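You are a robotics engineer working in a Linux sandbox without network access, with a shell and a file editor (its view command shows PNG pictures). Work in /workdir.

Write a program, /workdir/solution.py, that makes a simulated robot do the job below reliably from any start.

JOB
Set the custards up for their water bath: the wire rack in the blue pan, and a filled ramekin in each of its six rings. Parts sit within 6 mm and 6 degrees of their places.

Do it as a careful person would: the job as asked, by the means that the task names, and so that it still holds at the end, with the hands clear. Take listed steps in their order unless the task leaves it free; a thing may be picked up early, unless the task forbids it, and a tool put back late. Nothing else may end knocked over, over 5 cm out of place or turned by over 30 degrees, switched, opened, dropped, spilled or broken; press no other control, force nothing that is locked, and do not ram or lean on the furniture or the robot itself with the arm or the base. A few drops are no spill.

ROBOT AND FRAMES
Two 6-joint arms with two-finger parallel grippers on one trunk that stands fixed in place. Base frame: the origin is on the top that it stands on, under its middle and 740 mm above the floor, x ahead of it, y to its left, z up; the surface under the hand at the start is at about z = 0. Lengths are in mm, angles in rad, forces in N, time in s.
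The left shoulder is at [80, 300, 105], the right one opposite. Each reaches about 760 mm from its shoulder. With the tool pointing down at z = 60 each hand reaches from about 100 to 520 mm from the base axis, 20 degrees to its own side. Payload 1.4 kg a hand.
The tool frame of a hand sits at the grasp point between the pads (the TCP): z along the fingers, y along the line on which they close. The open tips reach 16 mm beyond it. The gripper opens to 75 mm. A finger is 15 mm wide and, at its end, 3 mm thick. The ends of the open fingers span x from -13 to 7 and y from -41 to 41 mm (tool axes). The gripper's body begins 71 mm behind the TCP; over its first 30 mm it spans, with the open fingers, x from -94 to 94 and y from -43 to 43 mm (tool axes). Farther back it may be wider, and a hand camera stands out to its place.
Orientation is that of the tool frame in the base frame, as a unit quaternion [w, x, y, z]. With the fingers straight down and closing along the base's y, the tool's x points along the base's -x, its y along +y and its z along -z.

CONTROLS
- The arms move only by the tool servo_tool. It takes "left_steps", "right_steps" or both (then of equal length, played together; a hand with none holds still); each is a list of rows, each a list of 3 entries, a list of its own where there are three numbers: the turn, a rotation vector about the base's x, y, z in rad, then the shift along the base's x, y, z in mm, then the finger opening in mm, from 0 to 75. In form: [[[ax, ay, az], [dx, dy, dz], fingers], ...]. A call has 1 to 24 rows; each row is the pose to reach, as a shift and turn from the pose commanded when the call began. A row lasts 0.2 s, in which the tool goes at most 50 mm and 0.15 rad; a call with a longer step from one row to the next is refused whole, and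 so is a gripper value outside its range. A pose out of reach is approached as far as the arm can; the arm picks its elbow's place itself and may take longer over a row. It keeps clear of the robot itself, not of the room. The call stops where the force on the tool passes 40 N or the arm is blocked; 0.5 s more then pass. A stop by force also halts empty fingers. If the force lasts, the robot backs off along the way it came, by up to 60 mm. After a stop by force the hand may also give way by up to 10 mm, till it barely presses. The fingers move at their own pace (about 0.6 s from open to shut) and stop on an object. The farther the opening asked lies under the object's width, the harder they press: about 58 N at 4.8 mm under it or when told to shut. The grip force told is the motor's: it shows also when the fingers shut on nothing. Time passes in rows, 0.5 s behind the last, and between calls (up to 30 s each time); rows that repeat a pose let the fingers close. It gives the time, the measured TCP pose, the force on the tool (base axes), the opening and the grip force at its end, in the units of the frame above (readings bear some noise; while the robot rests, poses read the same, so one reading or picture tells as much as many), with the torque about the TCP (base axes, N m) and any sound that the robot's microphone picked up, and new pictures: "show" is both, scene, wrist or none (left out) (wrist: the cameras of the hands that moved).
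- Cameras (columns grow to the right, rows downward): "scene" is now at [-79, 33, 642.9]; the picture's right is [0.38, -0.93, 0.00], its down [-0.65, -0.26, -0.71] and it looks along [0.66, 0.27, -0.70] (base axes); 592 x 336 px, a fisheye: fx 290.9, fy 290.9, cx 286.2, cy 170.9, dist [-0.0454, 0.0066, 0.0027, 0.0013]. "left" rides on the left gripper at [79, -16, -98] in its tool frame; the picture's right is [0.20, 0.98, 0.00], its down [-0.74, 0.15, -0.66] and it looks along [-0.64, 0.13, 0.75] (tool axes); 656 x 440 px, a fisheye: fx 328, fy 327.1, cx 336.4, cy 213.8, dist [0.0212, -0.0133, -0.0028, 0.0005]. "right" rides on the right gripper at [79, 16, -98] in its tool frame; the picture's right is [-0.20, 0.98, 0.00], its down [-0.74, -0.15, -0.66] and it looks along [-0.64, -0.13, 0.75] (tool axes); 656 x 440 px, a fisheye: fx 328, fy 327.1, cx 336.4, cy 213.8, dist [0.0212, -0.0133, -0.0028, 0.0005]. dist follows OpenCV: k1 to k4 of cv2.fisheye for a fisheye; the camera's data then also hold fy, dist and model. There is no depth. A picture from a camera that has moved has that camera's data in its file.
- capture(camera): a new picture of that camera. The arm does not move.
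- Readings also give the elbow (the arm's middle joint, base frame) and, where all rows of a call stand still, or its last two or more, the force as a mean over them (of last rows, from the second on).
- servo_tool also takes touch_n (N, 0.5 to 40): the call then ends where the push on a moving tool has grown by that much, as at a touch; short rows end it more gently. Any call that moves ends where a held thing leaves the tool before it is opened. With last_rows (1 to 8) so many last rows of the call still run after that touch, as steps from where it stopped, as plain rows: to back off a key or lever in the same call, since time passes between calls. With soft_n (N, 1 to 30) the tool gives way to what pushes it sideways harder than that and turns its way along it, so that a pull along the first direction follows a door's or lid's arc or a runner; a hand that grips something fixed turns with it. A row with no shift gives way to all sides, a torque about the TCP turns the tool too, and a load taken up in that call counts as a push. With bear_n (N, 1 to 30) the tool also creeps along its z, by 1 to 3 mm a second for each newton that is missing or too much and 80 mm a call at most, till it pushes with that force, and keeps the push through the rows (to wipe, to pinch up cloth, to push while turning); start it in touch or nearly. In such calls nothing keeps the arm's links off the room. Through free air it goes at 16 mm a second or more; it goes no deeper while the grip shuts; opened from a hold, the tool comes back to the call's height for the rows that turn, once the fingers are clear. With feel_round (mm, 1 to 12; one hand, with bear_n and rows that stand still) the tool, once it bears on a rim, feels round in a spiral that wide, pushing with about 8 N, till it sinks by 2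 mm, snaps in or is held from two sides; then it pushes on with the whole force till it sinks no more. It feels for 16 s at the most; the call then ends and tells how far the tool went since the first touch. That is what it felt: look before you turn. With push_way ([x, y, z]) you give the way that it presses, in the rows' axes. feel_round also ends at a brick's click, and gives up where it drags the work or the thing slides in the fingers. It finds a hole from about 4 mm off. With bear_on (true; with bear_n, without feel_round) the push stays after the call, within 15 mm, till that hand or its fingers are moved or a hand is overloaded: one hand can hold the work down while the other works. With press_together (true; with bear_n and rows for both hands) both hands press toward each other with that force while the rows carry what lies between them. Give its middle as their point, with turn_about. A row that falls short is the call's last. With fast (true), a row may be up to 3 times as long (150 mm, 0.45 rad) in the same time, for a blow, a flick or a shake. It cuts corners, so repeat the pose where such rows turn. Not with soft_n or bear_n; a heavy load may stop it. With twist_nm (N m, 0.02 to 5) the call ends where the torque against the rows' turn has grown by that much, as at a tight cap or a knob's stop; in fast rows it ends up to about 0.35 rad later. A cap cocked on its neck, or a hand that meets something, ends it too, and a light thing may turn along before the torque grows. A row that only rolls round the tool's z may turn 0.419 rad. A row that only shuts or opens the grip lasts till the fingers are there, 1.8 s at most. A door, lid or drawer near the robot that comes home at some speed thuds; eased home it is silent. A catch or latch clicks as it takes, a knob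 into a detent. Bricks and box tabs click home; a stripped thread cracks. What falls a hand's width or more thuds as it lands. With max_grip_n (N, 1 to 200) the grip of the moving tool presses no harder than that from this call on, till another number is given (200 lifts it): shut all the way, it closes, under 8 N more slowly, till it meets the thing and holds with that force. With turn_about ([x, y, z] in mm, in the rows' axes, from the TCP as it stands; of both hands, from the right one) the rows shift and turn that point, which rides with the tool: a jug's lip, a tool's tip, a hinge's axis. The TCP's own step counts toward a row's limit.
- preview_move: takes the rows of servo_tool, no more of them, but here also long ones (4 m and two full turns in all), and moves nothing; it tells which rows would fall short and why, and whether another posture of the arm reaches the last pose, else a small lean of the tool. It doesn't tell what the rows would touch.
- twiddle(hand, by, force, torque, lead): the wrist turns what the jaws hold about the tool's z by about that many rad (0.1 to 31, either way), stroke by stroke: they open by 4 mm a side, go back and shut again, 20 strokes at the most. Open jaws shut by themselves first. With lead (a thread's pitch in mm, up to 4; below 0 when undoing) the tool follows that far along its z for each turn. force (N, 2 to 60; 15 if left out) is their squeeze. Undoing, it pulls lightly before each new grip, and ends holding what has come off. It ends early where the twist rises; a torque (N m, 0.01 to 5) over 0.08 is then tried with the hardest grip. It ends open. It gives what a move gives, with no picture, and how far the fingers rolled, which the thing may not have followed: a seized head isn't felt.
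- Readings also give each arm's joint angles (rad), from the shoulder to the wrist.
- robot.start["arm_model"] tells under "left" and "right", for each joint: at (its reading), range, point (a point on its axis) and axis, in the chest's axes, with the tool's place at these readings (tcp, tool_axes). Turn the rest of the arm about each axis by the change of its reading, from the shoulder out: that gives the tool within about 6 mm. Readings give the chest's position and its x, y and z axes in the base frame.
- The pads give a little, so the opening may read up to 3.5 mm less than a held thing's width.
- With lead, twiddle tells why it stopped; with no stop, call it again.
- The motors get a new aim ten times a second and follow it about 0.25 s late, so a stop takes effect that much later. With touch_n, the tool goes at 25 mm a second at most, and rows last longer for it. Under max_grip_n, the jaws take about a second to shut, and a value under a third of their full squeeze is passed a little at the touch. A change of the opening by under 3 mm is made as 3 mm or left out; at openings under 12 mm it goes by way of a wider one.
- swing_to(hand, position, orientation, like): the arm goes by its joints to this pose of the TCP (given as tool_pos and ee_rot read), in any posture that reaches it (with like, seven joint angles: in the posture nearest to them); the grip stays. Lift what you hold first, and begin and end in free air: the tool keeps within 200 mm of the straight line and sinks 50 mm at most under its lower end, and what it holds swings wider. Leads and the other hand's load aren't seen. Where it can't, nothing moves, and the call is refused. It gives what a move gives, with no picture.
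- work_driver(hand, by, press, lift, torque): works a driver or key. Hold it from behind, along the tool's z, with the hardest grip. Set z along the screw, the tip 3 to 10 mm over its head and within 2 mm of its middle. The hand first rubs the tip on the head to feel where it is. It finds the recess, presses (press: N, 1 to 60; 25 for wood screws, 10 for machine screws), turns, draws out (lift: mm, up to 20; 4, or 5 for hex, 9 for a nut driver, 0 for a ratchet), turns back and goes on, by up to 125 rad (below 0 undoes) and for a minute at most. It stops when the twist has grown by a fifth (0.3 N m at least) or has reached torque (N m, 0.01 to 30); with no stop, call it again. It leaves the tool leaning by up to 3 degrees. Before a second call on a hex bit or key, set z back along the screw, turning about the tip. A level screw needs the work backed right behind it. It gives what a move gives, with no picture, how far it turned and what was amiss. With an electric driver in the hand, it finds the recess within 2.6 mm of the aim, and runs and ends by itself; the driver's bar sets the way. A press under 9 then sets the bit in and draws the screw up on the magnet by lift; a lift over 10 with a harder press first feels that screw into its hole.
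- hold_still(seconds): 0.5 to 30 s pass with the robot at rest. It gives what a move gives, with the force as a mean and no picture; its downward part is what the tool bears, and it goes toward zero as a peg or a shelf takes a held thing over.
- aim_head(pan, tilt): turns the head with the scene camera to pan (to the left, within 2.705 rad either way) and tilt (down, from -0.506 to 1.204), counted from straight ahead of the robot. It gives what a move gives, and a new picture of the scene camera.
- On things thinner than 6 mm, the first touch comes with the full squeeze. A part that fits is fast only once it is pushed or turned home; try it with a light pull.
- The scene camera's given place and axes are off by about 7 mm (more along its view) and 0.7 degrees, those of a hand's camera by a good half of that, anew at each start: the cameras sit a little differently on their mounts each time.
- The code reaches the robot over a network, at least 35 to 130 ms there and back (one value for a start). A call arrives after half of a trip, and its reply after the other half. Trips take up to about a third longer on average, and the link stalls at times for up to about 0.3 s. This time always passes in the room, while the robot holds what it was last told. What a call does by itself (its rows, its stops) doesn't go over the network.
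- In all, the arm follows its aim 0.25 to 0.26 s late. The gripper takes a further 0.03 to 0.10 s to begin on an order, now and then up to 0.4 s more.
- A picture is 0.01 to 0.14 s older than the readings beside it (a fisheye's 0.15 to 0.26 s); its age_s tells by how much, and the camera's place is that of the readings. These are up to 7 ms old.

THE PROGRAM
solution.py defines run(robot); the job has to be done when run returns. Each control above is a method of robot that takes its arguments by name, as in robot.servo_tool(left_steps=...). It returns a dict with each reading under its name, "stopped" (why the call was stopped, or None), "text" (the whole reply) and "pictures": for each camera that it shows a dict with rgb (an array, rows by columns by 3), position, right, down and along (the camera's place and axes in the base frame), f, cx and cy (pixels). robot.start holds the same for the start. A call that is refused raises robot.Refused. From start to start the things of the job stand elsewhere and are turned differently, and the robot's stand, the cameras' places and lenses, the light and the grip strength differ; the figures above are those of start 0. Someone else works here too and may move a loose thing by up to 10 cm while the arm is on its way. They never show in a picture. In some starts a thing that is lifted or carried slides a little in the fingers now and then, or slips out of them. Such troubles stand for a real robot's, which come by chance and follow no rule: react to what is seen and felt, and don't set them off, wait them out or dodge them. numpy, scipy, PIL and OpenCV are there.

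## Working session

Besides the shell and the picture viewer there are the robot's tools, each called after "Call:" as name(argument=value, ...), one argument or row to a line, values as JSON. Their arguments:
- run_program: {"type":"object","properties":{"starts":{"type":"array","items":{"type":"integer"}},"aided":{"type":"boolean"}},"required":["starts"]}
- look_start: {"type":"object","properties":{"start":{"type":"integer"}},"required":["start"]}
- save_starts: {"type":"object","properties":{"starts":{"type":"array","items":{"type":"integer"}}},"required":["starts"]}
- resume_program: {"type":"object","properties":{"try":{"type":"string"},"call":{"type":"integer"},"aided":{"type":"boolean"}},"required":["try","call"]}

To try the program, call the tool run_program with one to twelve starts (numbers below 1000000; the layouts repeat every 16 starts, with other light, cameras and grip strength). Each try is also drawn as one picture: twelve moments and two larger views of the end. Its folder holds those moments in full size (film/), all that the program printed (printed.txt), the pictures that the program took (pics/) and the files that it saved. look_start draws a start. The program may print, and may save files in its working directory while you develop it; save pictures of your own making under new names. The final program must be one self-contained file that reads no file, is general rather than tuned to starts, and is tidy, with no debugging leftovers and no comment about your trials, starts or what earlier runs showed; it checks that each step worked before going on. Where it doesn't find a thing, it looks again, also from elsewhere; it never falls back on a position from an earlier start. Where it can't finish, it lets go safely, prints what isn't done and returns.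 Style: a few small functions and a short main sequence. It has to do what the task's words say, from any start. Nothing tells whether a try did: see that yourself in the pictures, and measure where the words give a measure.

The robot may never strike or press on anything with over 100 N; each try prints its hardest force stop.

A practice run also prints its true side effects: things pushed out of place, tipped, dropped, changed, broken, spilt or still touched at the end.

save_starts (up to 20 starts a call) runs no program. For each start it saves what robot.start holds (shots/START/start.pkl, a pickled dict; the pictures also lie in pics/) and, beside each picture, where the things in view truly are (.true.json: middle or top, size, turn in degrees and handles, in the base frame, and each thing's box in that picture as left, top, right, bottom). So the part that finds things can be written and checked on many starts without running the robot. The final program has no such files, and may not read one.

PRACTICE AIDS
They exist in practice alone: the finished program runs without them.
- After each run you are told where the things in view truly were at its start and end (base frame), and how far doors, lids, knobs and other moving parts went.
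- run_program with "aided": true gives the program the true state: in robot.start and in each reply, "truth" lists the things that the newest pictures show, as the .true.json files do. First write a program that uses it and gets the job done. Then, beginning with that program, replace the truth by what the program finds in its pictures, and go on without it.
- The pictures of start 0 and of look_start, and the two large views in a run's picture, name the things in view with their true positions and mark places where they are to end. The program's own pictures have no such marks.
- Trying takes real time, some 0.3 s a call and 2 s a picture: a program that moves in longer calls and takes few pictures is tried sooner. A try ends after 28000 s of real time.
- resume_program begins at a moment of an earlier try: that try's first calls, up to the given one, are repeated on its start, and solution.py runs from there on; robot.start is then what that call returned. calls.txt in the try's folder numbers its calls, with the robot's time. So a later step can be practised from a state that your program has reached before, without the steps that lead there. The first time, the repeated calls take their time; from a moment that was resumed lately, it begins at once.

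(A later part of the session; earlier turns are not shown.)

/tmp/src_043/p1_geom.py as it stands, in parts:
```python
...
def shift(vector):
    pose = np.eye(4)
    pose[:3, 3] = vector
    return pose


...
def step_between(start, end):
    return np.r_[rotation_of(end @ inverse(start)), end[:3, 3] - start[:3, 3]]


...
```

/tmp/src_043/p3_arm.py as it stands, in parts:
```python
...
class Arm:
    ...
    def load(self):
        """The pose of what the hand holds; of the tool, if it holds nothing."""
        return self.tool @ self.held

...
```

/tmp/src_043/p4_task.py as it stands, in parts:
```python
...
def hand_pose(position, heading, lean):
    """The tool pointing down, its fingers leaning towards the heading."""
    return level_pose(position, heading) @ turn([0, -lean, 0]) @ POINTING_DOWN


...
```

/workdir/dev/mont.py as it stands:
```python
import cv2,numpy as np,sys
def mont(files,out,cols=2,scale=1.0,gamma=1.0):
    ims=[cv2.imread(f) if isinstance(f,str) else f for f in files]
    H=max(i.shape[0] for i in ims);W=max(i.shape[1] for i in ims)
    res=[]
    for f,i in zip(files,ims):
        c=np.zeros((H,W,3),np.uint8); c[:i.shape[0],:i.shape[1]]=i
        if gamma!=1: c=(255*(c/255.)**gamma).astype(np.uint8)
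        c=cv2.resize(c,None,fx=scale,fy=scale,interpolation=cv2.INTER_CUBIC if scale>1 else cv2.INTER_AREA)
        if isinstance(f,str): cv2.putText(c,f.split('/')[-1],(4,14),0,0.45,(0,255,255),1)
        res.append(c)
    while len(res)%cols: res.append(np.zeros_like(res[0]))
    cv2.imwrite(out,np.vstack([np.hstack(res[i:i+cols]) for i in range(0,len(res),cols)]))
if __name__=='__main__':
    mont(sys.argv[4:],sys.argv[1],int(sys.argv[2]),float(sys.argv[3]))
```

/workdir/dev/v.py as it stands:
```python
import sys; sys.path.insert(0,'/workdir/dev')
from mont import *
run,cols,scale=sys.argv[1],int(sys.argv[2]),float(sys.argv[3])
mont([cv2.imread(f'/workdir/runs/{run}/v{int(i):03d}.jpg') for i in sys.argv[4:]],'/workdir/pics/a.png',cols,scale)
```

```bash
cd /workdir; cat src/p2_vision.py
```

```text
class Trouble(Exception):
    """A step did not work out."""


# ---------------------------------------------------------------- pictures

class View:
    """A fisheye picture, the pose of its camera, and a mask of the pixels worth reading."""

    def __init__(self, picture, pose=None):
        self.pose = stated_pose(picture) if pose is None else pose
        self.focal = np.array([picture["f"], picture.get("fy", picture["f"])])
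        self.centre = np.array([picture["cx"], picture["cy"]])
        self.lens = np.r_[np.asarray(picture.get("dist", np.zeros(4)))[::-1], 1.0]
        self.rgb = picture["rgb"]
        self.tone = np.log(self.rgb.astype(np.float32) + 12)
        red, green, blue = cv2.split(self.tone)
        self.bright = (red + green + blue) / 3
        self.creamy = 1.6 * green - blue
        self.blue = blue - red
        lit = cv2.blur(self.rgb.max(axis=2), (5, 5)) > 6
        self.clear = cv2.erode(lit.astype(np.uint8), np.ones((7, 7)), borderValue=0)

    @property
    def eye(self):
        return self.pose[:3, 3]

    def pixels(self, points):
        p = (np.asarray(points) - self.eye) @ self.pose[:3, :3]
        radius = np.hypot(p[..., 0], p[..., 1]) + 1e-9
        angle = np.arctan2(radius, p[..., 2])
        scale = angle * np.polyval(self.lens, np.minimum(angle, 1.5) ** 2) / radius
        return self.centre + self.focal * p[..., :2] * scale[..., None]

    def hide(self, points):
        """Mask out what lies behind the convex hull of these points."""
        hull = cv2.convexHull(np.round(self.pixels(points)).astype(np.int32))
        cv2.fillConvexPoly(self.clear, hull, 0)


def stated_pose(picture):
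    return frame(picture["position"], [picture["right"], picture["down"], picture["along"]])


def read(image, pixels, mode=cv2.INTER_LINEAR):
    return cv2.remap(image, pixels.astype(np.float32), None, mode)


# A probe tells, from the picture's values beside a line, how well an edge or a wire runs there.

def wire_probe(view, at, width):
    left, right = at(view.tone, -width / 2 - 1.3), at(view.tone, width / 2 + 1.3)
    cores = [at(view.tone, width * k) for k in (-0.3, 0, 0.3)]
    apart = [np.mean([np.linalg.norm(c - side, axis=2) for c in cores], axis=0) for side in (left, right)]
    return (np.minimum(*apart) - 0.3 * np.linalg.norm(left - right, axis=2)) / 0.2


def rim_probe(view, at, width):
    core = at(view.bright, 0)
    rises = [core - at(view.bright, side * (width / 2 + 1)) for side in (-1, 1)]
    return (np.minimum(*rises) + 0.5 * np.minimum(np.maximum(*rises), 0.3)) / 0.2


def fall(at, image):
    """Drop of the image's value from the inner to the outer side of the line."""
    return at(image, -1.5) + at(image, -0.7) - at(image, 0.7) - at(image, 1.5)


def custard_probe(view, at, width):
    return fall(at, view.creamy) / 0.4


def enamel_probe(view, at, width):
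    """Goes by the surplus of blue over the surroundings' tint, which a reflection on the enamel does not lessen."""
    tint = np.exp(np.percentile(at(view.blue, 3 * width), 70))
    surplus = np.maximum(np.exp(view.tone[..., 2]) - tint * np.exp(view.tone[..., 0]), 0)
    return fall(at, surplus) / (0.5 * np.percentile(at(surplus, -width / 2), 75) + 5)


def china_probe(view, at, width):
    change = fall(at, view.tone)
    return np.linalg.norm(change, axis=2) * np.where(change.sum(axis=2) > 0, 1, 0.6) / 0.6


def finger_probe(view, at, width):
    change = fall(at, view.tone)
    return np.linalg.norm(change, axis=2) * np.where(change.sum(axis=2) < 0, 1, 0.5) / 0.8


# ---------------------------------------------------------------- outlines of the things

# Points of an outline, directions along it, directions to its outer side, probe and width.
Part = namedtuple("Part", "points along outward probe width")


def part(curve, probe, width=0.0, keep=slice(None)):
    points, along = curve[0][keep], curve[1][keep]
    return Part(points, along, np.cross(along, UP), probe, width)


def sight_line(points, eye, z):
    """Where the lines from the points to the eye pass the height z."""
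    return points + (eye - points) * (z - points[:, 2:]) / (eye[2] - points[:, 2:])


def rack_outline(eye):
    wires = [circle(RING_R, ring + UP * RING_Z) for ring in RINGS]
    bars = []
    for s in (-1, 1):
        wires.append(polyline([(-146, s * 102, RING_Z), (146, s * 102, RING_Z)], 8))
        wires.append(polyline([(s * HANDLE_X, -92, RING_Z), (s * HANDLE_X, 92, RING_Z)], 8))
        for t in (-1, 1):
            wires.append(polyline([(s * HANDLE_X, t * 35, z) for z in (RING_Z + 5, HANDLE_Z - 8)], 5))
            bars.append(polyline([(x, s * 54 + t * 20, BAR_Z) for x in (-140, 140)], 12))
    grips = [polyline([(s * HANDLE_X, y, HANDLE_Z) for y in (-22, 22)], 4) for s in (-1, 1)]
    return [part(joined(wires), wire_probe, 2.8), part(joined(bars), wire_probe, 5.5),
            part(joined(grips), wire_probe, 13.0)]


def pan_outline(eye):
    """The sides of the pan that have a clear silhouette: the flange's, or the foot's where that shows beyond it."""
    parts, (least, most) = [], (0.45, 9) if eye[2] > 450 else (0.12, 1.6)
    for x, y, z in ((PAN_X, PAN_Y, PAN_H - 1.5), (PAN_X - 5, PAN_Y - 5, 1)):
        sides = [((x, 16 - y), (x, y - 16)), ((x - 16, y), (16 - x, y)),
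                 ((-x, y - 16), (-x, 16 - y)), ((16 - x, -y), (x - 16, -y))]
        points, along = joined([polyline([(*a, z), (*b, z)], 5) for a, b in sides])
        beyond = ((eye - points) * np.cross(along, UP)).sum(axis=1) / (eye[2] - z)
        clear = (-most < beyond) & (beyond < least) if z > 1 else beyond > 0.45
        parts.append(part((points, along), enamel_probe, PAN_FLANGE, clear))
    return parts


BEAD = circle(RIM_R - BEAD_R, -UP * BEAD_R, 72)
CUSTARD = circle(CUSTARD_R, -UP * CUSTARD_DEPTH, 72)
FOOT = circle(FOOT_R, -UP * FOOT_DEPTH, 72)


def rim_edge(eye, side):
    """The outer (side 1) or inner (-1) edge of the ramekin's rounded rim as it shows from above."""
    points, along = BEAD
    return points + side * BEAD_R * unit(np.cross(along, eye - points)), along


def before_wall(eye):
    """How far the eye is in front of the ramekin's outer wall, all the way round."""
    points, along = BEAD
    return ((eye - points) * (np.cross(along, UP) - UP * np.radians(TAPER))).sum(axis=1)


def custard_outline(eye):
    """The custard's border: where it meets the wall, and where the rim cuts it off."""
    def within(curve, z, radius):
        seen = np.linalg.norm(sight_line(curve[0], eye, z)[:, :2], axis=1) < radius - 1
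        return part(curve, custard_probe, keep=seen & (eye[2] > 0))

    return [within(CUSTARD, -BEAD_R, RIM_R - 2 * BEAD_R), within(rim_edge(eye, -1), -CUSTARD_DEPTH, CUSTARD_R)]


def ramekin_outline(eye, in_ring=False):
    """The custard's border and the ramekin's silhouette; from afar or in a ring, the rim stands in for that."""
    rim, front = part(rim_edge(eye, 0.25), rim_probe, 3.4), before_wall(eye)
    if np.linalg.norm(eye) > 330:
        return custard_outline(eye) + [rim]
    near_side = rim if in_ring else part(FOOT, china_probe, keep=front > 8)
    return custard_outline(eye) + [part(rim_edge(eye, 1), china_probe, keep=front < 0), near_side]


def tipped_outline(eye):
    """The custard's border and the whole silhouette of a ramekin that may show any side."""
    front = before_wall(eye) > 0
    parts = [part(rim_edge(eye, np.sign(eye[2])), china_probe, keep=front != (eye[2] > 0)),
             part(FOOT, china_probe, keep=front == (eye[2] > -FOOT_DEPTH))]
    for k in np.flatnonzero(front != np.roll(front, 1)):
        points, along = polyline([BEAD[0][k] * [1.02, 1.02, 3], FOOT[0][k]], 3.5)
        parts.append(Part(points, along, unit(points * [1, 1, 0]), china_probe, 0.0))
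    return custard_outline(eye) + parts


def behind_ramekin(points, eye, ring, margin):
    hidden = np.zeros(len(points), bool)
    for depth in (0, 15, 30, 45):
        centre = RINGS[ring] + UP * (SEAT_Z - depth)
        off_axis = np.linalg.norm(sight_line(points, eye, centre[2]) - centre, axis=1)
        hidden |= (off_axis < RIM_R + margin - depth / 8) & (points[:, 2] < centre[2])
    return hidden


def bath_outline(filled, eye):
    """What the pan's wall and the ramekins in the filled rings leave in sight of the rack."""
    parts = []
    for piece in rack_outline(eye):
        x, y, _ = sight_line(piece.points, eye, PAN_H - PAN_FLOOR).T
        seen = (box_distance(x, y, PAN_X - PAN_FLANGE, PAN_Y - PAN_FLANGE) < -2) | (piece.points[:, 2] > PAN_H)
        for ring in filled:
            seen &= ~behind_ramekin(piece.points, eye, ring, 2)
        parts.append(part(piece, piece.probe, piece.width, seen))
    return parts


def empty_ring_outline(ring, filled, eye):
    """The wires in sight that a ramekin in this ring would hide."""
    return [part(piece, piece.probe, piece.width, behind_ramekin(piece.points, eye, ring, -3))
            for piece in bath_outline(filled, eye)]


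FINGER_BACK = [(7.0, 2.5, 16), (8.2, 6.8, -12.2), (8.5, 18.1, -40)]
FINGER_FACE = [(7.0, 0, 16), (-5.1, 0, 16), (-24.3, 0, -10), (-45.6, 0, -42)]


def finger_points(corners, side, opening):
    return (np.array(corners) + [0, opening / 2, 0]) * [1, side, 1]


def finger_outline(opening):
    """The edges of both fingers that the hand's camera sees against the room, in the tool frame."""
    parts = []
    for side in (-1, 1):
        for corners, outward in ((FINGER_BACK, side), (FINGER_FACE, -side)):
            points, along = polyline(finger_points(corners, side, opening), 3)
            parts.append(Part(points, along, np.tile([0, outward, 0], (len(points), 1)), finger_probe, 0.0))
    return parts


def hide_fingers(view, tool, opening):
    root = [(14, 32, -52), (14, 32, -72), (14, -2, -72), (-48, -2, -72), (9, 4, 18), (-7, -1, 18)]
    for side in (-1, 1):
        view.hide(apply(tool, finger_points(FINGER_BACK + FINGER_FACE + root, side, opening)))


def hide_ramekin(view, pose):
    view.hide(apply(pose, np.vstack([circle(RIM_R + 2, UP)[0], circle(FOOT_R + 1, -UP * CUP_H)[0]])))


def hide_rack(view, pose):
    for piece in rack_outline(view.eye):
        starts, ends = (apply(pose, piece.points + way * piece.along) for way in (-6, 6))
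        widths = piece.width * view.focal[0] / np.linalg.norm(starts - view.eye, axis=1)
        for start, end, width in zip(view.pixels(starts), view.pixels(ends), widths):
            cv2.line(view.clear, np.int32(start), np.int32(end), 0, int(width) + 5)


# ---------------------------------------------------------------- fitting outlines to pictures

Fit = namedtuple("Fit", "pose match count")
LOOSE, LEVEL, CLOSE = (6, 6, 20, 12), (1, 6, 20, 4), (1.5, 2, 8, 6)
AFAR, FLAT, FIXED = (5, 5, 20, 6), (0.1, 3, 10, 0.3), (0.1, 0.1, 0.1, 0.1)


def in_sight(view, pose, outline):
    """The parts of the outline, each cut down to the points that the picture can show."""
    parts = []
    for piece in outline(apply(inverse(pose), view.eye)):
        if len(piece.points):
            seen = read(view.clear, view.pixels(apply(pose, piece.points))[None], cv2.INTER_NEAREST)[0] > 0
            parts.append(Part(*(values[seen] for values in piece[:3]), piece.probe, piece.width))
    return [piece for piece in parts if len(piece.points)]


def find_edges(view, pose, piece, spread):
    """For each point of the piece: where the picture shows it, the normal there, and a weight."""
    points = apply(pose, piece.points)
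    pixels = view.pixels(points)
    along = unit(view.pixels(apply(pose, piece.points + piece.along)) - pixels)
    normal = along[:, ::-1] * [1, -1]
    outer = view.pixels(apply(pose, piece.points + piece.outward)) - pixels
    normal *= np.where((normal * outer).sum(axis=1) < 0, -1, 1)[:, None]
    width = piece.width * view.focal[0] / np.linalg.norm(points - view.eye, axis=1)[:, None]
    offsets = np.linspace(-2, 2, 41) * max(spread, 2)

    def at(image, aside):
        line = pixels[:, None] + (offsets + aside)[..., None] * normal[:, None]
        return sum(read(image, line + k * along[:, None]) for k in (-1.5, 0, 1.5)) / 3

    answer = piece.probe(view, at, width)
    best = np.argmax(answer * np.exp(-0.5 * (offsets / max(spread, 2)) ** 2), axis=1)
    found = pixels + offsets[best, None] * normal
    weight = np.clip(answer[np.arange(len(best)), best] - 0.25, 0, 1) * read(view.clear, found[None], cv2.INTER_NEAREST)[0]
    return piece.points, found, normal, weight


def fit(view, outline, guess, slack, spread=10.0):
    """Pull an outline onto the picture from a guess that is good to slack (tilt, turn, place, height).

    Gives the pose, the share of the visible outline that the picture bears out, and its count of points.
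    """
    pose, stiffness = guess, np.diag(np.repeat(2 / np.array(slack), [2, 1, 2, 1]))
    for reach in np.r_[np.geomspace(spread * view.focal[0] / np.linalg.norm(guess[:3, 3] - view.eye), 2, 6), 2]:
        pieces = in_sight(view, pose, outline)
        if not pieces:
            return Fit(guess, 0.0, 0)
        points, found, normal, weight = map(np.concatenate, zip(*[find_edges(view, pose, p, reach) for p in pieces]))

        def misses(candidate):
            return ((view.pixels(apply(candidate, points)) - found) * normal).sum(axis=1)

        slope = np.array([misses(nudged(pose, 0.01 * e)) - misses(pose) for e in np.eye(6)]).T / 0.01
        for _ in range(5):
            miss = misses(pose)
            trust = np.sqrt(weight / (1 + (3 * miss / reach) ** 2))
            rows = np.vstack([slope * trust[:, None], stiffness])
            wanted = -np.r_[miss * trust, stiffness @ step_between(guess, pose)]
            pose = nudged(pose, np.linalg.lstsq(rows, wanted, rcond=None)[0])
    good = np.minimum(2 * weight, 1) * (np.abs(misses(pose)) < 1.5)
    return Fit(pose, good.sum() / max(len(good), 1), good.sum())


def merit(found):
    return found.count * found.match ** 2


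def best_fit(view, outline, guesses, slack, spread=10.0):
    return max((fit(view, outline, guess, slack, spread) for guess in guesses), key=merit, default=Fit(np.eye(4), 0.0, 0))


# ---------------------------------------------------------------- searching pictures

def wire_distance(x, y):
    rings = [np.abs(np.hypot(x - ring[0], y - ring[1]) - RING_R) for ring in RINGS]
    return np.min(rings + [np.abs(box_distance(x, y, HANDLE_X, 102))], axis=0)


def thin_lines(view):
    plain = np.log(cv2.medianBlur(view.rgb, 15).astype(np.float32) + 12)
    return np.minimum(np.linalg.norm(view.tone - plain, axis=2), 0.3)


def blue_patches(view):
    return np.maximum(view.blue, np.percentile(view.blue[view.clear > 0], 50))


def creamy_patches(view):
    return np.maximum(view.creamy, np.percentile(view.creamy[view.clear > 0], 70))


# Seen from above at the height level, a thing's shade is higher where shape(x, y) is below zero
# than in a band around that. size bounds it; yaws are the turns to try; a turn by period leaves it alike.
Thing = namedtuple("Thing", "name outline shade shape band level size yaws period may_tilt")
PAN = Thing("pan", pan_outline, blue_patches,
            lambda x, y: np.abs(box_distance(x, y, PAN_X, PAN_Y) + 15) - 15, 25, 45, 235, range(-180, 0, 6), 180, False)
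RACK = Thing("rack", rack_outline, thin_lines,
             lambda x, y: wire_distance(x, y) - 4, 8, RING_Z, 200, range(-90, 90, 3), 180, True)
RAMEKIN = Thing("ramekin", ramekin_outline, creamy_patches,
                lambda x, y: np.hypot(x, y) - 30, 20, -CUSTARD_DEPTH, 54, [0], 0.01, True)
TIPPED = Thing("tipped ramekin", tipped_outline, lambda view: view.bright,
               lambda x, y: np.hypot(x, y) - 38, 20, 0, 60, [0], 0.01, True)


def candidates(view, thing, centre, radius, count):
    """The level poses within radius of the centre that look most like the thing."""
    cell = 3.0
    span, reach = (np.arange(-(r // cell), r // cell + 1) * cell for r in (radius + thing.size, thing.size))
    x, y = np.meshgrid(span, span)
    ground = centre + np.dstack([x, y, np.full_like(x, thing.level)])
    pixels = view.pixels(ground)
    valid = np.float32(read(view.clear, pixels, cv2.INTER_NEAREST) * (unit(view.eye - ground)[..., 2] > 0.25))
    shade = read(thing.shade(view), pixels) * valid

    def mean_under(mask):
        kernel = np.float32(mask / mask.sum())
        cover = cv2.filter2D(valid, -1, kernel)
        return cv2.filter2D(shade, -1, kernel) / np.maximum(cover, 0.01), np.maximum(cover, 0)

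    scores = []
    for yaw in thing.yaws:
        local = np.dstack(np.meshgrid(reach, reach)) @ turn(UP * yaw)[:2, :2]
        distance = thing.shape(local[..., 0], local[..., 1])
        inner, inner_cover = mean_under(distance < 0)
        outer, outer_cover = mean_under((distance >= 0) & (distance < thing.band))
        scores.append((inner - outer) * np.sqrt(np.minimum(inner_cover, outer_cover)))
    score, yaws, poses = np.array(scores) * (np.hypot(x, y) < radius), np.array(thing.yaws), []
    while len(poses) < count and score.max() > 0:
        k, i, j = np.unravel_index(np.argmax(score), score.shape)
        poses.append(level_pose(centre + [x[i, j], y[i, j], 0], yaws[k]))
        score[np.abs(yaws - yaws[k]) < 15] *= np.hypot(x - x[i, j], y - y[i, j]) > 45
    return poses


def leanings(pose):
    return [nudged(pose, np.r_[x, y, 0, 0, 0, 0]) for x, y in ((0, 0), (11, 0), (-11, 0), (0, 11), (0, -11))]


def around_guess(pose, distance):
    return [shift([x, y, 0]) @ pose for x, y in product((0, -distance, distance), repeat=2)]


def locate(view, thing, guess, radius=40, slack=CLOSE):
    """The pose of a thing last known at the guess; if it is not there, it is sought within the radius."""
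    found = max((fit(view, thing.outline, guess, slack, spread) for spread in (3, 10)), key=merit)
    if found.match < 0.8:
        near = [facing(pose, heading_of(guess), thing.period) for pose in candidates(view, thing, guess[:3, 3], radius, 5)]
        if thing.may_tilt:
            other = best_fit(view, thing.outline, near + leanings(guess), LOOSE)
        else:
            other = best_fit(view, thing.outline, near, LEVEL)
        note("   search", thing.name, found.match, int(found.count), "->", other.match, int(other.count))  # dev
        if other.match > found.match + 0.1 and other.count > found.count:
            found = other
    snap(thing.name, view, [(thing.outline, found.pose)]); note(thing.name, found.match, int(found.count), p6(found.pose), "d", step_between(guess, found.pose))  # dev
    if found.match < 0.55 or found.count < 30:
        raise Trouble(f"cannot see the {thing.name}")
    return facing(found.pose, heading_of(guess), thing.period)


def shows_custard(view, cup):
    border = fit(view, custard_outline, cup, FIXED, 1)
    return border.match > 0.55 and border.count > 14


def ramekins_in(view, centre, radius, tries, slack):
    """The poses of the ramekins that the picture shows within the radius of the centre."""
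    cups = []
    for guess in candidates(view, RAMEKIN, np.r_[centre[:2], CUP_H + 5], radius, tries):
        found = fit(view, ramekin_outline, guess, slack)
        if 0.25 < found.match < 0.9:
            found = best_fit(view, ramekin_outline, leanings(guess) + around_guess(guess, 9)[1:], slack)
        new = found.match > 0.78 and found.count > 55 and all(gap(found.pose, cup) > 60 for cup in cups)
        if new and shows_custard(view, found.pose):
            cups.append(found.pose)
        if found.match > 0.66: note("   cup?", found.match, int(found.count), p6(found.pose))  # dev
    snap("cups", view, [(ramekin_outline, cup) for cup in cups])  # dev
    return cups


def tipped_ramekin(view, middles):
    """The best fit of a ramekin that leans or lies in any direction with its middle at one of these poses."""
    guesses = [middle @ turn(tilt * axis) @ shift(UP * CUP_H / 2)
               for middle, tilt, axis in product(middles, (45, 82), circle(1, 0, 12)[0])]
    found = best_fit(view, tipped_outline, guesses, LOOSE)
    snap("tipped", view, [(tipped_outline, found.pose)]); note("TIPPED", found.match, int(found.count), p6(found.pose), tilt_of(found.pose))  # dev
    return found
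```

```bash
cd /workdir; grep -n "SETBACK\|DROP\|FILL\|RELAY\|PICK RACK" runs/043_start120/log.txt | head -60; ls runs/043_start120 | head; cat dev/drop.py dev/dropcup.py dev/resume.py dev/resume2.py dev/build.py
```

```text
33:PICK RACK 80.0 8 [382.4 574.6   0.4  -0.1  -0.1   0.4]
110:FILL 0 [237.8 -66.4  53.7  -1.    1.7   0. ]
207:RELAY right [361.2 -68.3  53.2  -1.5   1.2   0. ] [155.  40.  49.   0.   0.   0.]
248:FILL 1 [154.1  39.8  48.1   0.2  -0.2  74.4]
331:RELAY right [ 164.7 -207.5   55.9   -7.1    2.2    0.1] [155.  40.  49.   0.   0.   0.]
341:SETBACK 357.1 the hand is held up
365:RELAY right [ 164.8 -207.6   55.8   -7.1    2.2    0.1] [155.  40.  49.   0.   0.   0.]
376:SETBACK 389.7 the hand is held up
399:RELAY right [ 164.7 -207.6   55.8   -7.     2.2    0.1] [155.  40.  49.   0.   0.   0.]
409:SETBACK 422.2 the hand is held up
433:RELAY right [565.9 -86.3  53.4  -0.3   0.9   0. ] [155.  40.  49.   0.   0.   0.]
454:DROP right [533.  -69.6 100.    2.8  -1.   25.9]
458:SETBACK 454.5 dropped on purpose
482:RELAY right [560.8 -86.7  52.8   7.9   3.4  -1. ] [155.  40.  49.   0.   0.   0.]
509:DROP right [290.  -99.8 100.9  -0.4  -1.   44.4]
513:SETBACK 503.4 dropped on purpose
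536:RELAY right [ 164.7 -207.6   55.7   -7.1    2.4    0.1] [155.  40.  49.   0.   0.   0.]
547:SETBACK 557.6 the hand is held up
570:RELAY right [ 432.6 -263.2   52.8    0.1   -7.3    0. ] [155.  40.  49.   0.   0.   0.]
597:DROP right [177.2 -26.4 115.7   0.3   0.1  66.1]
601:SETBACK 589.9 dropped on purpose
626:RELAY right [ 164.8 -207.6   55.5   -7.     2.4    0.2] [140.  85.  49.   0.   0.   0.]
638:SETBACK 647.2 the hand is held up
660:RELAY right [ 164.7 -207.6   55.6   -7.1    2.4    0.1] [140.  85.  49.   0.   0.   0.]
703:FILL 2 [138.   85.2  49.3   0.4  -0.4  78.6]
789:FILL 3 [193.8 -35.7  54.   -0.7   1.2   0. ]
813:SETBACK 856.1 stopped in row 7 (left hand): the held thing left the tool; the commanded pose is now the measured one
834:RELAY right [104.  -35.8  51.8   2.    0.5  -0. ] [170.  85.  49.   0.   0.   0.]
873:FILL 3 [169.8  84.7  49.5  -0.   -0.4  74. ]
892:DROP left [168.6  87.  120.8   1.4  -0.1 -63.1]
896:SETBACK 954.5 dropped on purpose
917:FILL 3 [168.5  77.9  52.3   0.7   1.1  -0. ]
999:RELAY right [ 306.7 -120.5   53.7   -1.4    1.2    0. ] [155.  40.  49.   0.   0.   0.]
1039:FILL 4 [154.6  41.2  48.5   0.1  -0.7  74.4]
1066:DROP left [244.2 142.7 133.6  -0.3   0.  -40.3]
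1070:SETBACK 1137.3 dropped on purpose
1094:FILL 4 [230.7 137.5  52.  -14.8  -1.3  -0.1]
1109:SETBACK 1174.3 the hand cannot get at the ramekin
1132:FILL 4 [230.9 137.6  52.  -14.5  -1.2  -0. ]
1137:SETBACK 1197.4 a ramekin is not where it was seen
1159:RELAY right [ 566.1 -253.8   53.     6.6    0.2   -0.6] [155.  25.  49.   0.   0.   0.]
1199:FILL 4 [155.9  24.8  48.   -0.3  -0.3 133.5]
1287:FILL 5 [230.4 137.9  52.  -15.2  -1.3  -0.1]
1294:SETBACK 1368.3 a ramekin is not where it was seen
1317:FILL 5 [230.7 137.9  52.  -14.8  -1.4  -0. ]
1322:SETBACK 1391.7 a ramekin is not where it was seen
1345:FILL 5 [230.4 137.8  52.  -15.1  -1.4  -0. ]
1362:SETBACK 1434.2 the hand is held up
calls.txt
film
film.png
log.txt
pics
printed.txt
solution.py
t000.pkl
t001.pkl
t002.pkl

# deliberate drops along the way, for testing the recovery
_DROP = dict(left=0, todo=None, gone=0.0, rng=None)
_MAX_SETBACKS = 16
_plain_play, _plain_grasp = Arm.play, grasp
def grasp(arm, thing, pose, grip, opening):
    if _DROP["rng"] is None:
        _DROP["rng"] = np.random.default_rng(int(abs(arm.robot.start["left_contact_force"][0] * 1000 + arm.robot.start["right_tool_pos"][2] * 10)) + _SALT)
        _DROP["left"] = _N_DROPS
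    _DROP["todo"] = None
    _plain_grasp(arm, thing, pose, grip, opening)
    rng = _DROP["rng"]
    if thing.name == _DROP_WHAT and _DROP["left"] > 0 and rng.random() < _P_DROP:
        _DROP.update(todo=rng.uniform(*_DROP_RANGE), gone=0.0)
def _dropping_play(self, path):
    if _DROP["todo"] is None or not self.holds: return _plain_play(self, path)
    last = self.load
    for k, joints in enumerate(path):
        now = self.true_tool(joints, self.errors) @ self.held
        _DROP["gone"] += np.linalg.norm(step_between(last, now)[2:] * [2, 1, 1, 1]); last = now
        if _DROP["gone"] > _DROP["todo"]:
            _DROP["todo"] = None; _DROP["left"] -= 1
            _plain_play(self, path[:k + 1])
            note("DROP", self.side, p6(self.load))
            held, self.opening = self.held, 46.0 if _DROP_WHAT == "rack" else 14.0
            _plain_play(self, [self.joints] * 4)
            self.held = np.eye(4)
            self.move(shift(UP * 12) @ self.tool)
            if _DROP_WHAT != "rack":
                self.opening = 0; _plain_play(self, [self.joints] * 4)
            raise Trouble("dropped on purpose")
    _plain_play(self, path)
Arm.play = _dropping_play
_SALT, _N_DROPS, _DROP_WHAT, _P_DROP, _DROP_RANGE = 1, 5, "ramekin", 0.55, (60, 560)

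_Spy_getattr = _Spy.__getattr__
def run(robot):
    spy = _Spy(robot)
    if "arm_model" not in robot.start or "left" not in robot.start.get("pictures", {}):
        start = dict(_pk.load(open('/workdir/shots/2/start.pkl', 'rb')))
        r = robot.servo_tool(left_steps=[[[0, 0, 0], [0, 0, 60 * k / 6], 60] for k in (1, 2, 3, 4, 5, 6, 6)])
        r = robot.hold_still(seconds=1)
        start.update({k: v for k, v in r.items() if k != "pictures"})
        start["pictures"] = {s: robot.capture(camera=s)["pictures"][s] for s in ("left", "right")}
        spy.start = start
    _run(spy)

def set_rack(job):
    job.pan = find_pan(job)
    job.pan = locate(look_into_pan(job), PAN, job.pan, 130, LEVEL)
    job.rack = shift(UP * PAN_FLOOR) @ job.pan
    job.filled = set(_FILLED.get(round(job.robot.start["time_s"] // 100), ()))
    job.find_bath(look_into_pan(job))
    job.rack = calibrate(job.left, job.bath(), job.rack, PAN_FLOOR)
_FILLED = {4: (0,), 6: (0, 1, 2), 2: ()}
_MAX_SETBACKS = 9
import sys,glob,re
src=''.join(open(f).read() for f in sorted(glob.glob('/workdir/src/p*.py')))
if sys.argv[1:]==['final']:
    src=''.join(l for l in src.splitlines(True) if not l.rstrip().endswith('# dev'))
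else:
    src+=open('/workdir/dev/tail.py').read()+''.join(open(f).read() for f in sys.argv[1:])
open('/workdir/solution.py','w').write(src); compile(src,'solution.py','exec'); print(len(src.splitlines()),'lines')
```

```bash
cd /workdir; sed -n 318,342p runs/043_start120/log.txt | cut -c1-220; echo; sed -n 655,703p runs/043_start120/log.txt | cut -c1-220; grep -n "35[0-9]\.[0-9]" runs/043_start120/calls.txt | head -20; cat dev/tail.py
```

```text
BARE 2 0.86 42
    . l t 357.1 n 15 at [244.3 483.1 149. ] miss [ 0.   0.4 -0.   0.3 -0.6 -1.1] F [1.7, 0.9, 2.5] w 21.6  
   cup? 0.97 127 [ 432.6 -263.1   52.9    0.    -7.3   -0. ]
   cup? 0.98 129 [565.9 -86.2  53.4  -0.4   0.8   0. ]
   cup? 0.83 107 [ 566.1 -253.5   53.     6.7    0.4   -0.7]
   cup? 1.0 123 [ 164.7 -207.5   55.9   -7.1    2.2    0.1]
   cup? 0.94 122 [453.3 328.6  54.   -2.2   4.9   0.3]
   cup? 0.98 129 [454.3 216.4  53.   -3.   -0.5  -0. ]
   cup? 0.66 84 [632.1  64.9  54.4   7.6  -0.3  -0. ]
   cup? 0.67 85 [628.8 106.9  54.5   7.5  -0.4  -0. ]
   cup? 1.0 125 [ 165.6 -208.2   54.2   -7.1    2.3    0.1]
   cup? 0.72 93 [613.3 236.1  52.5   3.3 -12.4   0.7]
  snap 71 cups
RELAY right [ 164.7 -207.5   55.9   -7.1    2.2    0.1] [155.  40.  49.   0.   0.   0.]
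    . r t 366.3 n 19 at [ 230.9 -259.8  149.9] miss [ 0.  -0.2 -0.7  1.  -1.8 -0.1] F [1.0, -0.7, 0.9] w 22.4  
   cup? 0.97 121 [ 149.2 -194.3   51.2   -9.7    0.6    0.1]
  snap 72 cups
   pinch -1 12 155.91 15.57
   pinch 1 12 117.54 -14.18
   pinch -1 17 71.0 30.18
   pinch 1 17 41.65 -29.38
    . r t 369.8 n 4 at [ 230.3 -259.3  150. ] miss [-0.1 -0.   0.2 -0.1  0.5 -0. ] F [-0.2, -1.6, -0.2] w 28.4  
    . r t 375.1 n 18 at [ 222.7 -257.2  145.5] miss [  6.7  11.6  60.1  94.5 -98.   52.3] F [-1.5, 1.2, -1.9] w 28.4  
SETBACK 357.1 the hand is held up
    . r t 379.3 n 18 at [ 284.2 -427.9  150.7] miss [ 0.   0.4  0.9 -1.1  2.3  0.7] F [-1.8, 1.2, 0.2] w 28.4  

   cup? 0.97 129 [454.  216.3  53.1  -3.2  -0.3  -0. ]
   cup? 0.66 84 [631.8  64.7  54.4   7.7  -0.4  -0. ]
   cup? 1.0 124 [ 165.5 -208.2   54.1   -7.1    2.5    0.1]
   cup? 0.71 92 [607.6 250.9  51.8  -6.8   3.8  -0.1]
  snap 122 cups
RELAY right [ 164.7 -207.6   55.6   -7.1    2.4    0.1] [140.  85.  49.   0.   0.   0.]
    . r t 691.6 n 19 at [ 232.9 -262.8  150.4] miss [-0.2  0.  -1.3  2.9 -4.5  0.4] F [0.7, -1.4, 0.2] w 28.1  
   cup? 0.96 125 [ 149.  -194.3   51.2   -9.7    0.6    0.1]
   cup? 0.93 87 [ 283.9 -106.    51.5    0.9   -1.8    0. ]
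   cup? 0.99 100 [174.8 -24.1  53.7   1.2   1.   -0. ]
   cup? 0.95 87 [ 282.7 -107.1   53.3    0.5    0.1    0. ]
  snap 123 cups
   pinch -1 12 155.79 15.56
   pinch -1 17 70.7 30.19
   pinch -1 22 70.59 30.19
    . r t 695.8 n 4 at [ 232.9 -262.4  150.4] miss [ 0.  -0.   0.1 -0.1  0.3  0. ] F [0.3, -1.2, 1.2] w 28.1  
    . r t 697.8 n 7 at [ 179.4 -205.6  104.1] miss [ 0.4  0.4  0.4 -2.3  1.   1.4] F [2.2, -1.7, 0.7] w 28.1  
  snap 124 ramekin
ramekin 0.99 114 [ 151.5 -195.    50.2  -10.1    0.7   80.2] d [-0.1 -0.5 -0.   2.5 -0.7 -1. ]
    . r t 701.2 n 7 at [ 190.1 -205.9   65.9] miss [-0.2 -0.3  0.2  0.1  1.5 -0.6] F [2.2, 0.6, 2.7] w 28.1  
  snap 125 ramekin
ramekin 0.97 105 [ 152.3 -194.9   50.3  -10.3    0.6   80.4] d [ 0.1 -0.1  0.   0.8  0.2  0.2]
    . r t 704.0 n 4 at [ 191.5 -207.7   63.4] miss [-0.  -0.1 -0.  -0.1 -0.5  0.6] F [0.1, -2.4, 0.6] w 28.1  
    . r t 705.6 n 4 at [ 190.8 -206.7   63.5] miss [ 0.3  0.3 -0.  -0.8  1.   0. ] F [-0.6, -0.5, 1.9] w 4.8  
    . r t 707.6 n 7 at [ 146.5 -199.2   69.5] miss [-1.2  0.4  0.1 -2.5 -4.6 -6.6] F [-0.3, -2.1, -3.9] w 4.6  
  snap 126 ramekin
ramekin 0.98 100 [ 146.8 -200.1   67.8  -12.3    1.4   80.6] d [ 0.3 -3.2  0.3  0.3 -0.9 -1.8]
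    . r t 711.6 n 10 at [ 152.1 -199.2  161.7] miss [-0.4 -0.8 -0.3  5.2  0.7  1.2] F [-1.1, -0.2, -4.5] w 4.6  
    . r t 714.8 n 13 at [ 223.6 -103.7  156.4] miss [-0.3  0.4 -0.1 -3.7 -2.6 -1.6] F [-1.0, -1.8, -4.0] w 4.6  
  snap 127 ramekin
ramekin 0.98 101 [ 223.4 -103.5  156.    -0.1    0.4   49.9] d [-0.1 -0.5  0.  -0.2  0.2 -0.3]
    . r t 718.0 n 6 at [212.2 -39.4 131.4] miss [-0.3 -0.  -0.3  0.2 -2.1 -0.4] F [-1.1, -0.3, -3.5] w 4.6  
    . r t 720.9 n 11 at [144.4  86.9 130.3] miss [ 0.1 -0.2  0.   4.3  1.9 -1.6] F [-1.1, -5.0, -5.9] w 4.6  
CREPT [-0.1  0.   0.1 -0.8  0.2  0.6]
  snap 128 ramekin
ramekin 0.83 85 [143.6  87.1 130.8  -0.4   0.1  78.4] d [-0.2 -0.2 -0.  -0.1  0.1 -0.1]
    . r t 724.2 n 7 at [140.9  84.6  70.1] miss [-0.3 -0.2  0.1  0.9 -0.4 -0.6] F [0.8, 1.9, -1.7] w 4.6  
CREPT [-0.1  0.  -0.  -0.2 -0.5 -0.6]
  snap 129 ramekin
ramekin 0.99 101 [140.8  83.8  69.7  -0.3   0.5  78.3] d [-0.1 -0.1  0.   0.1 -0.3  0.2]
    . r t 727.0 n 4 at [139.1  84.7  60.5] miss [-0.  -0.1 -0.1 -0.9 -0.3  0.8] F [-0.2, 3.6, -1.0] w 4.6  
    . r t 728.4 n 4 at [140.2  85.3  53.7] miss [ 0.3 -0.2 -0.2  0.1  0.2  2.9] F [0.1, 0.7, -1.5] w 4.6  
    . r t 729.8 n 4 at [139.5  85.   49.2] miss [ 0.2  0.3  0.1 -0.4  0.1  1.6] F [-0.3, -0.9, -0.7] w 4.6  
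    . r t 731.2 n 4 at [138.   85.2  49.3] miss [ 0.4  0.4  0.3 -1.8  0.4  4.6] F [0.8, 0.8, 3.1] w 4.6  
    . r t 733.3 n 4 at [178.7  72.3  54. ] miss [-0.1 -0.1 -0.   0.1 -0.6 -0.1] F [0.5, 0.1, -0.6] w 21.6  
    . r t 735.1 n 6 at [180.1  78.4  78.7] miss [ 1.2 -0.1 -0.2  1.4  6.  -5.5] F [0.0, -1.0, -0.7] w 21.6  
    . r t 737.0 n 6 at [179.7  78.1 152. ] miss [ 0.4 -0.1  0.  -0.5 -0.2  2. ] F [0.7, 0.9, -1.5] w 21.6  
    . r t 741.4 n 19 at [ 287.2 -429.   152. ] miss [ 0.3 -0.3  0.3  1.9  1.3  1.9] F [2.8, 0.0, 1.1] w 21.6  
FILL 2 [138.   85.2  49.3   0.4  -0.4  78.6]
224:224 350.6 s servo_tool
225:225 351.7 s hold_still
226:226 351.8 s capture
227:227 357.1 s servo_tool
228:228 358.2 s aim_head
775:775 1350.3 s hold_still
776:776 1350.4 s capture
777:777 1355.7 s servo_tool
778:778 1356.8 s aim_head


import pickle as _pk
np.set_printoptions(suppress=True, linewidth=200, precision=1)
_LOG = open("log.txt", "w"); _N = [0]; _VIEWS = []
def note(*a):
    print(*[round(float(x), 2) if isinstance(x, (float, np.floating)) else x for x in a], file=_LOG, flush=True)
def p6(P):
    return np.r_[P[:3, 3], np.degrees(P[:2, 2]), bearing(P[:3, 0])]
def snap(tag, view, items=()):
    im = (255 * (view.rgb[:, :, ::-1] / 255) ** .75).astype(np.uint8)
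    im[view.clear == 0] = im[view.clear == 0] * .6
    for outline, pose in items:
        for p in outline(apply(inverse(pose), view.eye)):
            if len(p.points):
                for u in view.pixels(apply(pose, p.points)):
                    if np.abs(u).max() < 2000: cv2.circle(im, (int(round(u[0])), int(round(u[1]))), 1, (0, 255, 0), -1)
    cv2.putText(im, f"{_N[0]} {tag}", (4, 14), 0, .5, (0, 255, 255), 1)
    cv2.imwrite(f"v{_N[0]:03d}.jpg", im, [1, 85]); note("  snap", _N[0], tag)
    _pk.dump((tag, cv2.imencode(".png", view.rgb)[1], view.pose, view.focal, view.centre, view.lens, cv2.imencode(".png", view.clear)[1], [p for o, p in items]), open(f"v{_N[0]:03d}.pkl", "wb"))
    _pk.dump(_TRUTH[0], open(f"t{_N[0]:03d}.pkl", "wb"))
    _N[0] += 1
_play = Arm.play
def _logged_play(self, path):
    try: _play(self, path)
    finally:
        r = self.reading
        extra = [l[:160] for l in r["text"].split("\n") if any(w in l for w in ("reach", "sound", "heard", "slip", "meet", "thud"))]
        note("    .", self.side[0], "t", r["time_s"], "n", len(path), "at", self.load[:3, 3], "miss", step_between(self.chain(path[-1])[0], self.chain(self.joints)[0]), "F", r[self.side + "_contact_force"], "w", self.width, r["stopped"] or "", extra or "")
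Arm.play = _logged_play

_TRUTH = [None]
class _Spy:
    def __init__(self, robot): self._r = robot
    def __getattr__(self, name):
        thing = getattr(self._r, name)
        if name not in ("capture", "aim_head"): return thing
        def call(**k):
            r = thing(**k); _TRUTH[0] = dict(truth=r.get("truth"), arms={a.side: (a.tool, a.held, a.mount, a.width, a.joints, a.errors) for a in _ARMS}, camera=k.get("camera", "scene")); return r
        return call
_ARMS = []
_init = Arm.__init__
def _spied_init(self, robot, side): _init(self, robot, side); _ARMS.append(self)
Arm.__init__ = _spied_init
_SETBACKS = [0]; _MAX_SETBACKS = 7
_note = note
def note(*a):
    _note(*a)
    if a and isinstance(a[0], str) and a[0] == "SETBACK":
        _SETBACKS[0] += 1
        if _SETBACKS[0] >= _MAX_SETBACKS: raise SystemExit("too many setbacks")
_run = run
def run(robot): _run(_Spy(robot))
```

```bash
cd /workdir; python3 dev/v.py 043_start120 2 1 71 72 124 125; sed -n 225,240p runs/043_start120/calls.txt; python3 - <<'E'
import pickle
t=pickle.load(open('/workdir/runs/043_start120/t072.pkl','rb'))
print(t['truth'])
t=pickle.load(open('/workdir/runs/043_start120/t071.pkl','rb'))
print(t['truth'])
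E
```

```text
225 351.7 s hold_still
226 351.8 s capture
227 357.1 s servo_tool
228 358.2 s aim_head
229 366.3 s servo_tool
230 367.4 s hold_still
231 367.6 s capture
232 369.8 s servo_tool
233 372.2 s servo_tool
234 375.1 s servo_tool
235 379.3 s servo_tool
236 383.1 s servo_tool
237 384.2 s hold_still
238 384.3 s capture
239 389.7 s servo_tool
240 390.9 s aim_head
[{'name': 'enamel pan', 'centre': [372.0, 227.0, 25.0], 'size': [336.0, 226.0, 50.0], 'yaw': -89.0, 'tilt': 0, 'foot_top_z': [0.0, 50.0]}, {'name': 'wire rack', 'centre': [371.0, 227.0, 51.0], 'size': [325.0, 210.0, 94.0], 'yaw': -89.0, 'tilt': 0, 'foot_top_z': [4.0, 99.0], 'handles': [[369.0, 383.0, 92.0], [373.0, 71.0, 92.0]]}, {'name': 'filled ramekin', 'centre': [155.0, -192.0, 31.0], 'size': [88.0, 88.0, 49.0], 'yaw': -168.0, 'tilt': 11, 'foot_top_z': [-3.0, 64.0]}, {'name': 'filled ramekin', 'centre': [408.0, -236.0, 31.0], 'size': [88.0, 88.0, 49.0], 'yaw': 175.0, 'tilt': 11, 'foot_top_z': [-2.0, 64.0]}, {'name': 'filled ramekin', 'centre': [534.0, -227.0, 29.0], 'size': [88.0, 88.0, 49.0], 'yaw': -128.0, 'tilt': 8, 'foot_top_z': [-2.0, 61.0]}, {'name': 'filled ramekin', 'centre': [425.0, 335.0, 37.0], 'size': [88.0, 88.0, 49.0], 'yaw': 51.0, 'tilt': 0, 'foot_top_z': [13.0, 62.0]}, {'name': 'filled ramekin', 'centre': [425.0, 227.0, 37.0], 'size': [88.0, 88.0, 49.0], 'yaw': 68.0, 'tilt': 0, 'foot_top_z': [13.0, 62.0]}, {'name': 'filled ramekin', 'centre': [544.0, -68.0, 24.0], 'size': [88.0, 88.0, 49.0], 'yaw': -13.0, 'tilt': 0, 'foot_top_z': [0.0, 49.0]}, {'name': 'ramekin board', 'centre': [338.0, -111.0, 5.0], 'size': [210.0, 325.0, 10.0], 'yaw': -90.0, 'tilt': 0, 'foot_top_z': [0.0, 10.0]}, {'name': 'bath leaflet', 'centre': [609.0, 232.0, 133.0], 'size': [420.0, 193.0, 265.0], 'yaw': -88.0, 'tilt':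 0, 'foot_top_z': [0.0, 265.0]}]
[{'name': 'enamel pan', 'centre': [372.0, 227.0, 25.0], 'size': [336.0, 226.0, 50.0], 'yaw': -89.0, 'tilt': 0, 'foot_top_z': [0.0, 50.0]}, {'name': 'wire rack', 'centre': [371.0, 227.0, 51.0], 'size': [325.0, 210.0, 94.0], 'yaw': -89.0, 'tilt': 0, 'foot_top_z': [4.0, 99.0], 'handles': [[369.0, 383.0, 92.0], [373.0, 71.0, 92.0]]}, {'name': 'filled ramekin', 'centre': [155.0, -192.0, 31.0], 'size': [88.0, 88.0, 49.0], 'yaw': -168.0, 'tilt': 11, 'foot_top_z': [-3.0, 64.0]}, {'name': 'filled ramekin', 'centre': [408.0, -236.0, 31.0], 'size': [88.0, 88.0, 49.0], 'yaw': 175.0, 'tilt': 11, 'foot_top_z': [-2.0, 64.0]}, {'name': 'filled ramekin', 'centre': [534.0, -227.0, 29.0], 'size': [88.0, 88.0, 49.0], 'yaw': -128.0, 'tilt': 8, 'foot_top_z': [-2.0, 61.0]}, {'name': 'filled ramekin', 'centre': [425.0, 335.0, 37.0], 'size': [88.0, 88.0, 49.0], 'yaw': 51.0, 'tilt': 0, 'foot_top_z': [13.0, 62.0]}, {'name': 'filled ramekin', 'centre': [425.0, 227.0, 37.0], 'size': [88.0, 88.0, 49.0], 'yaw': 68.0, 'tilt': 0, 'foot_top_z': [13.0, 62.0]}, {'name': 'filled ramekin', 'centre': [544.0, -68.0, 24.0], 'size': [88.0, 88.0, 49.0], 'yaw': -13.0, 'tilt': 0, 'foot_top_z': [0.0, 49.0]}, {'name': 'ramekin board', 'centre': [338.0, -111.0, 5.0], 'size': [210.0, 325.0, 10.0], 'yaw': -90.0, 'tilt': 0, 'foot_top_z': [0.0, 10.0]}, {'name': 'bath leaflet', 'centre': [609.0, 232.0, 133.0], 'size': [420.0, 193.0, 265.0], 'yaw': -88.0, 'tilt': 0, 'foot_top_z': [0.0, 265.0]}]
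```

View /workdir/pics/a.png

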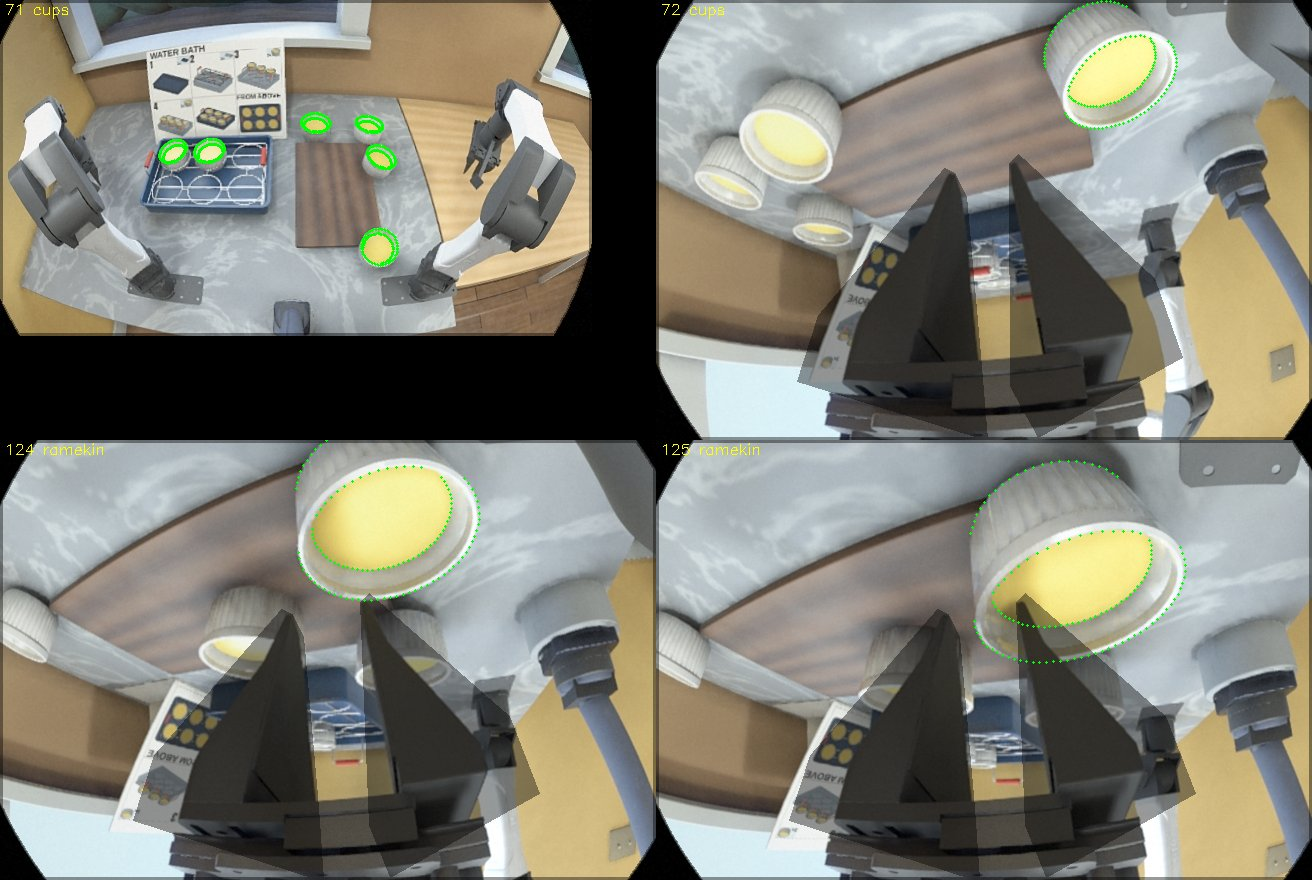

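```bash
cd /workdir; cat > dev/probe120.py <<'E'

def run(robot):
    import pickle
    start = dict(pickle.load(open('/workdir/shots/2/start.pkl', 'rb')))
    print(robot.start["text"][:1500])
    r = robot.hold_still(seconds=0.5)
    p = np.array(r["right_tool_pos"])
    q = r["right_ee_rot"]
    now = shift(p); now[:3, :3] = Rotation.from_quat([*q[1:], q[0]]).as_matrix()
    for heading, lean, pos in ((28, 17, (128, -159, 93)), (43, 17, (120, -163, 93)), (58, 17, (113, -172, 93)), (28, 25, (128, -159, 93)), (28, 17, (148, -159, 93)), (28, 17, (168, -159, 93))):
        step = step_between(now, hand_pose(pos, heading, lean))
        r = robot.preview_move(right_steps=[[np.radians(step[:3]).tolist(), step[3:].tolist(), 28]])
        print(heading, lean, pos, {k: v for k, v in r.items() if k != "pictures"})
E
python3 dev/build.py dev/probe120.py
```

```text
1345 lines
```

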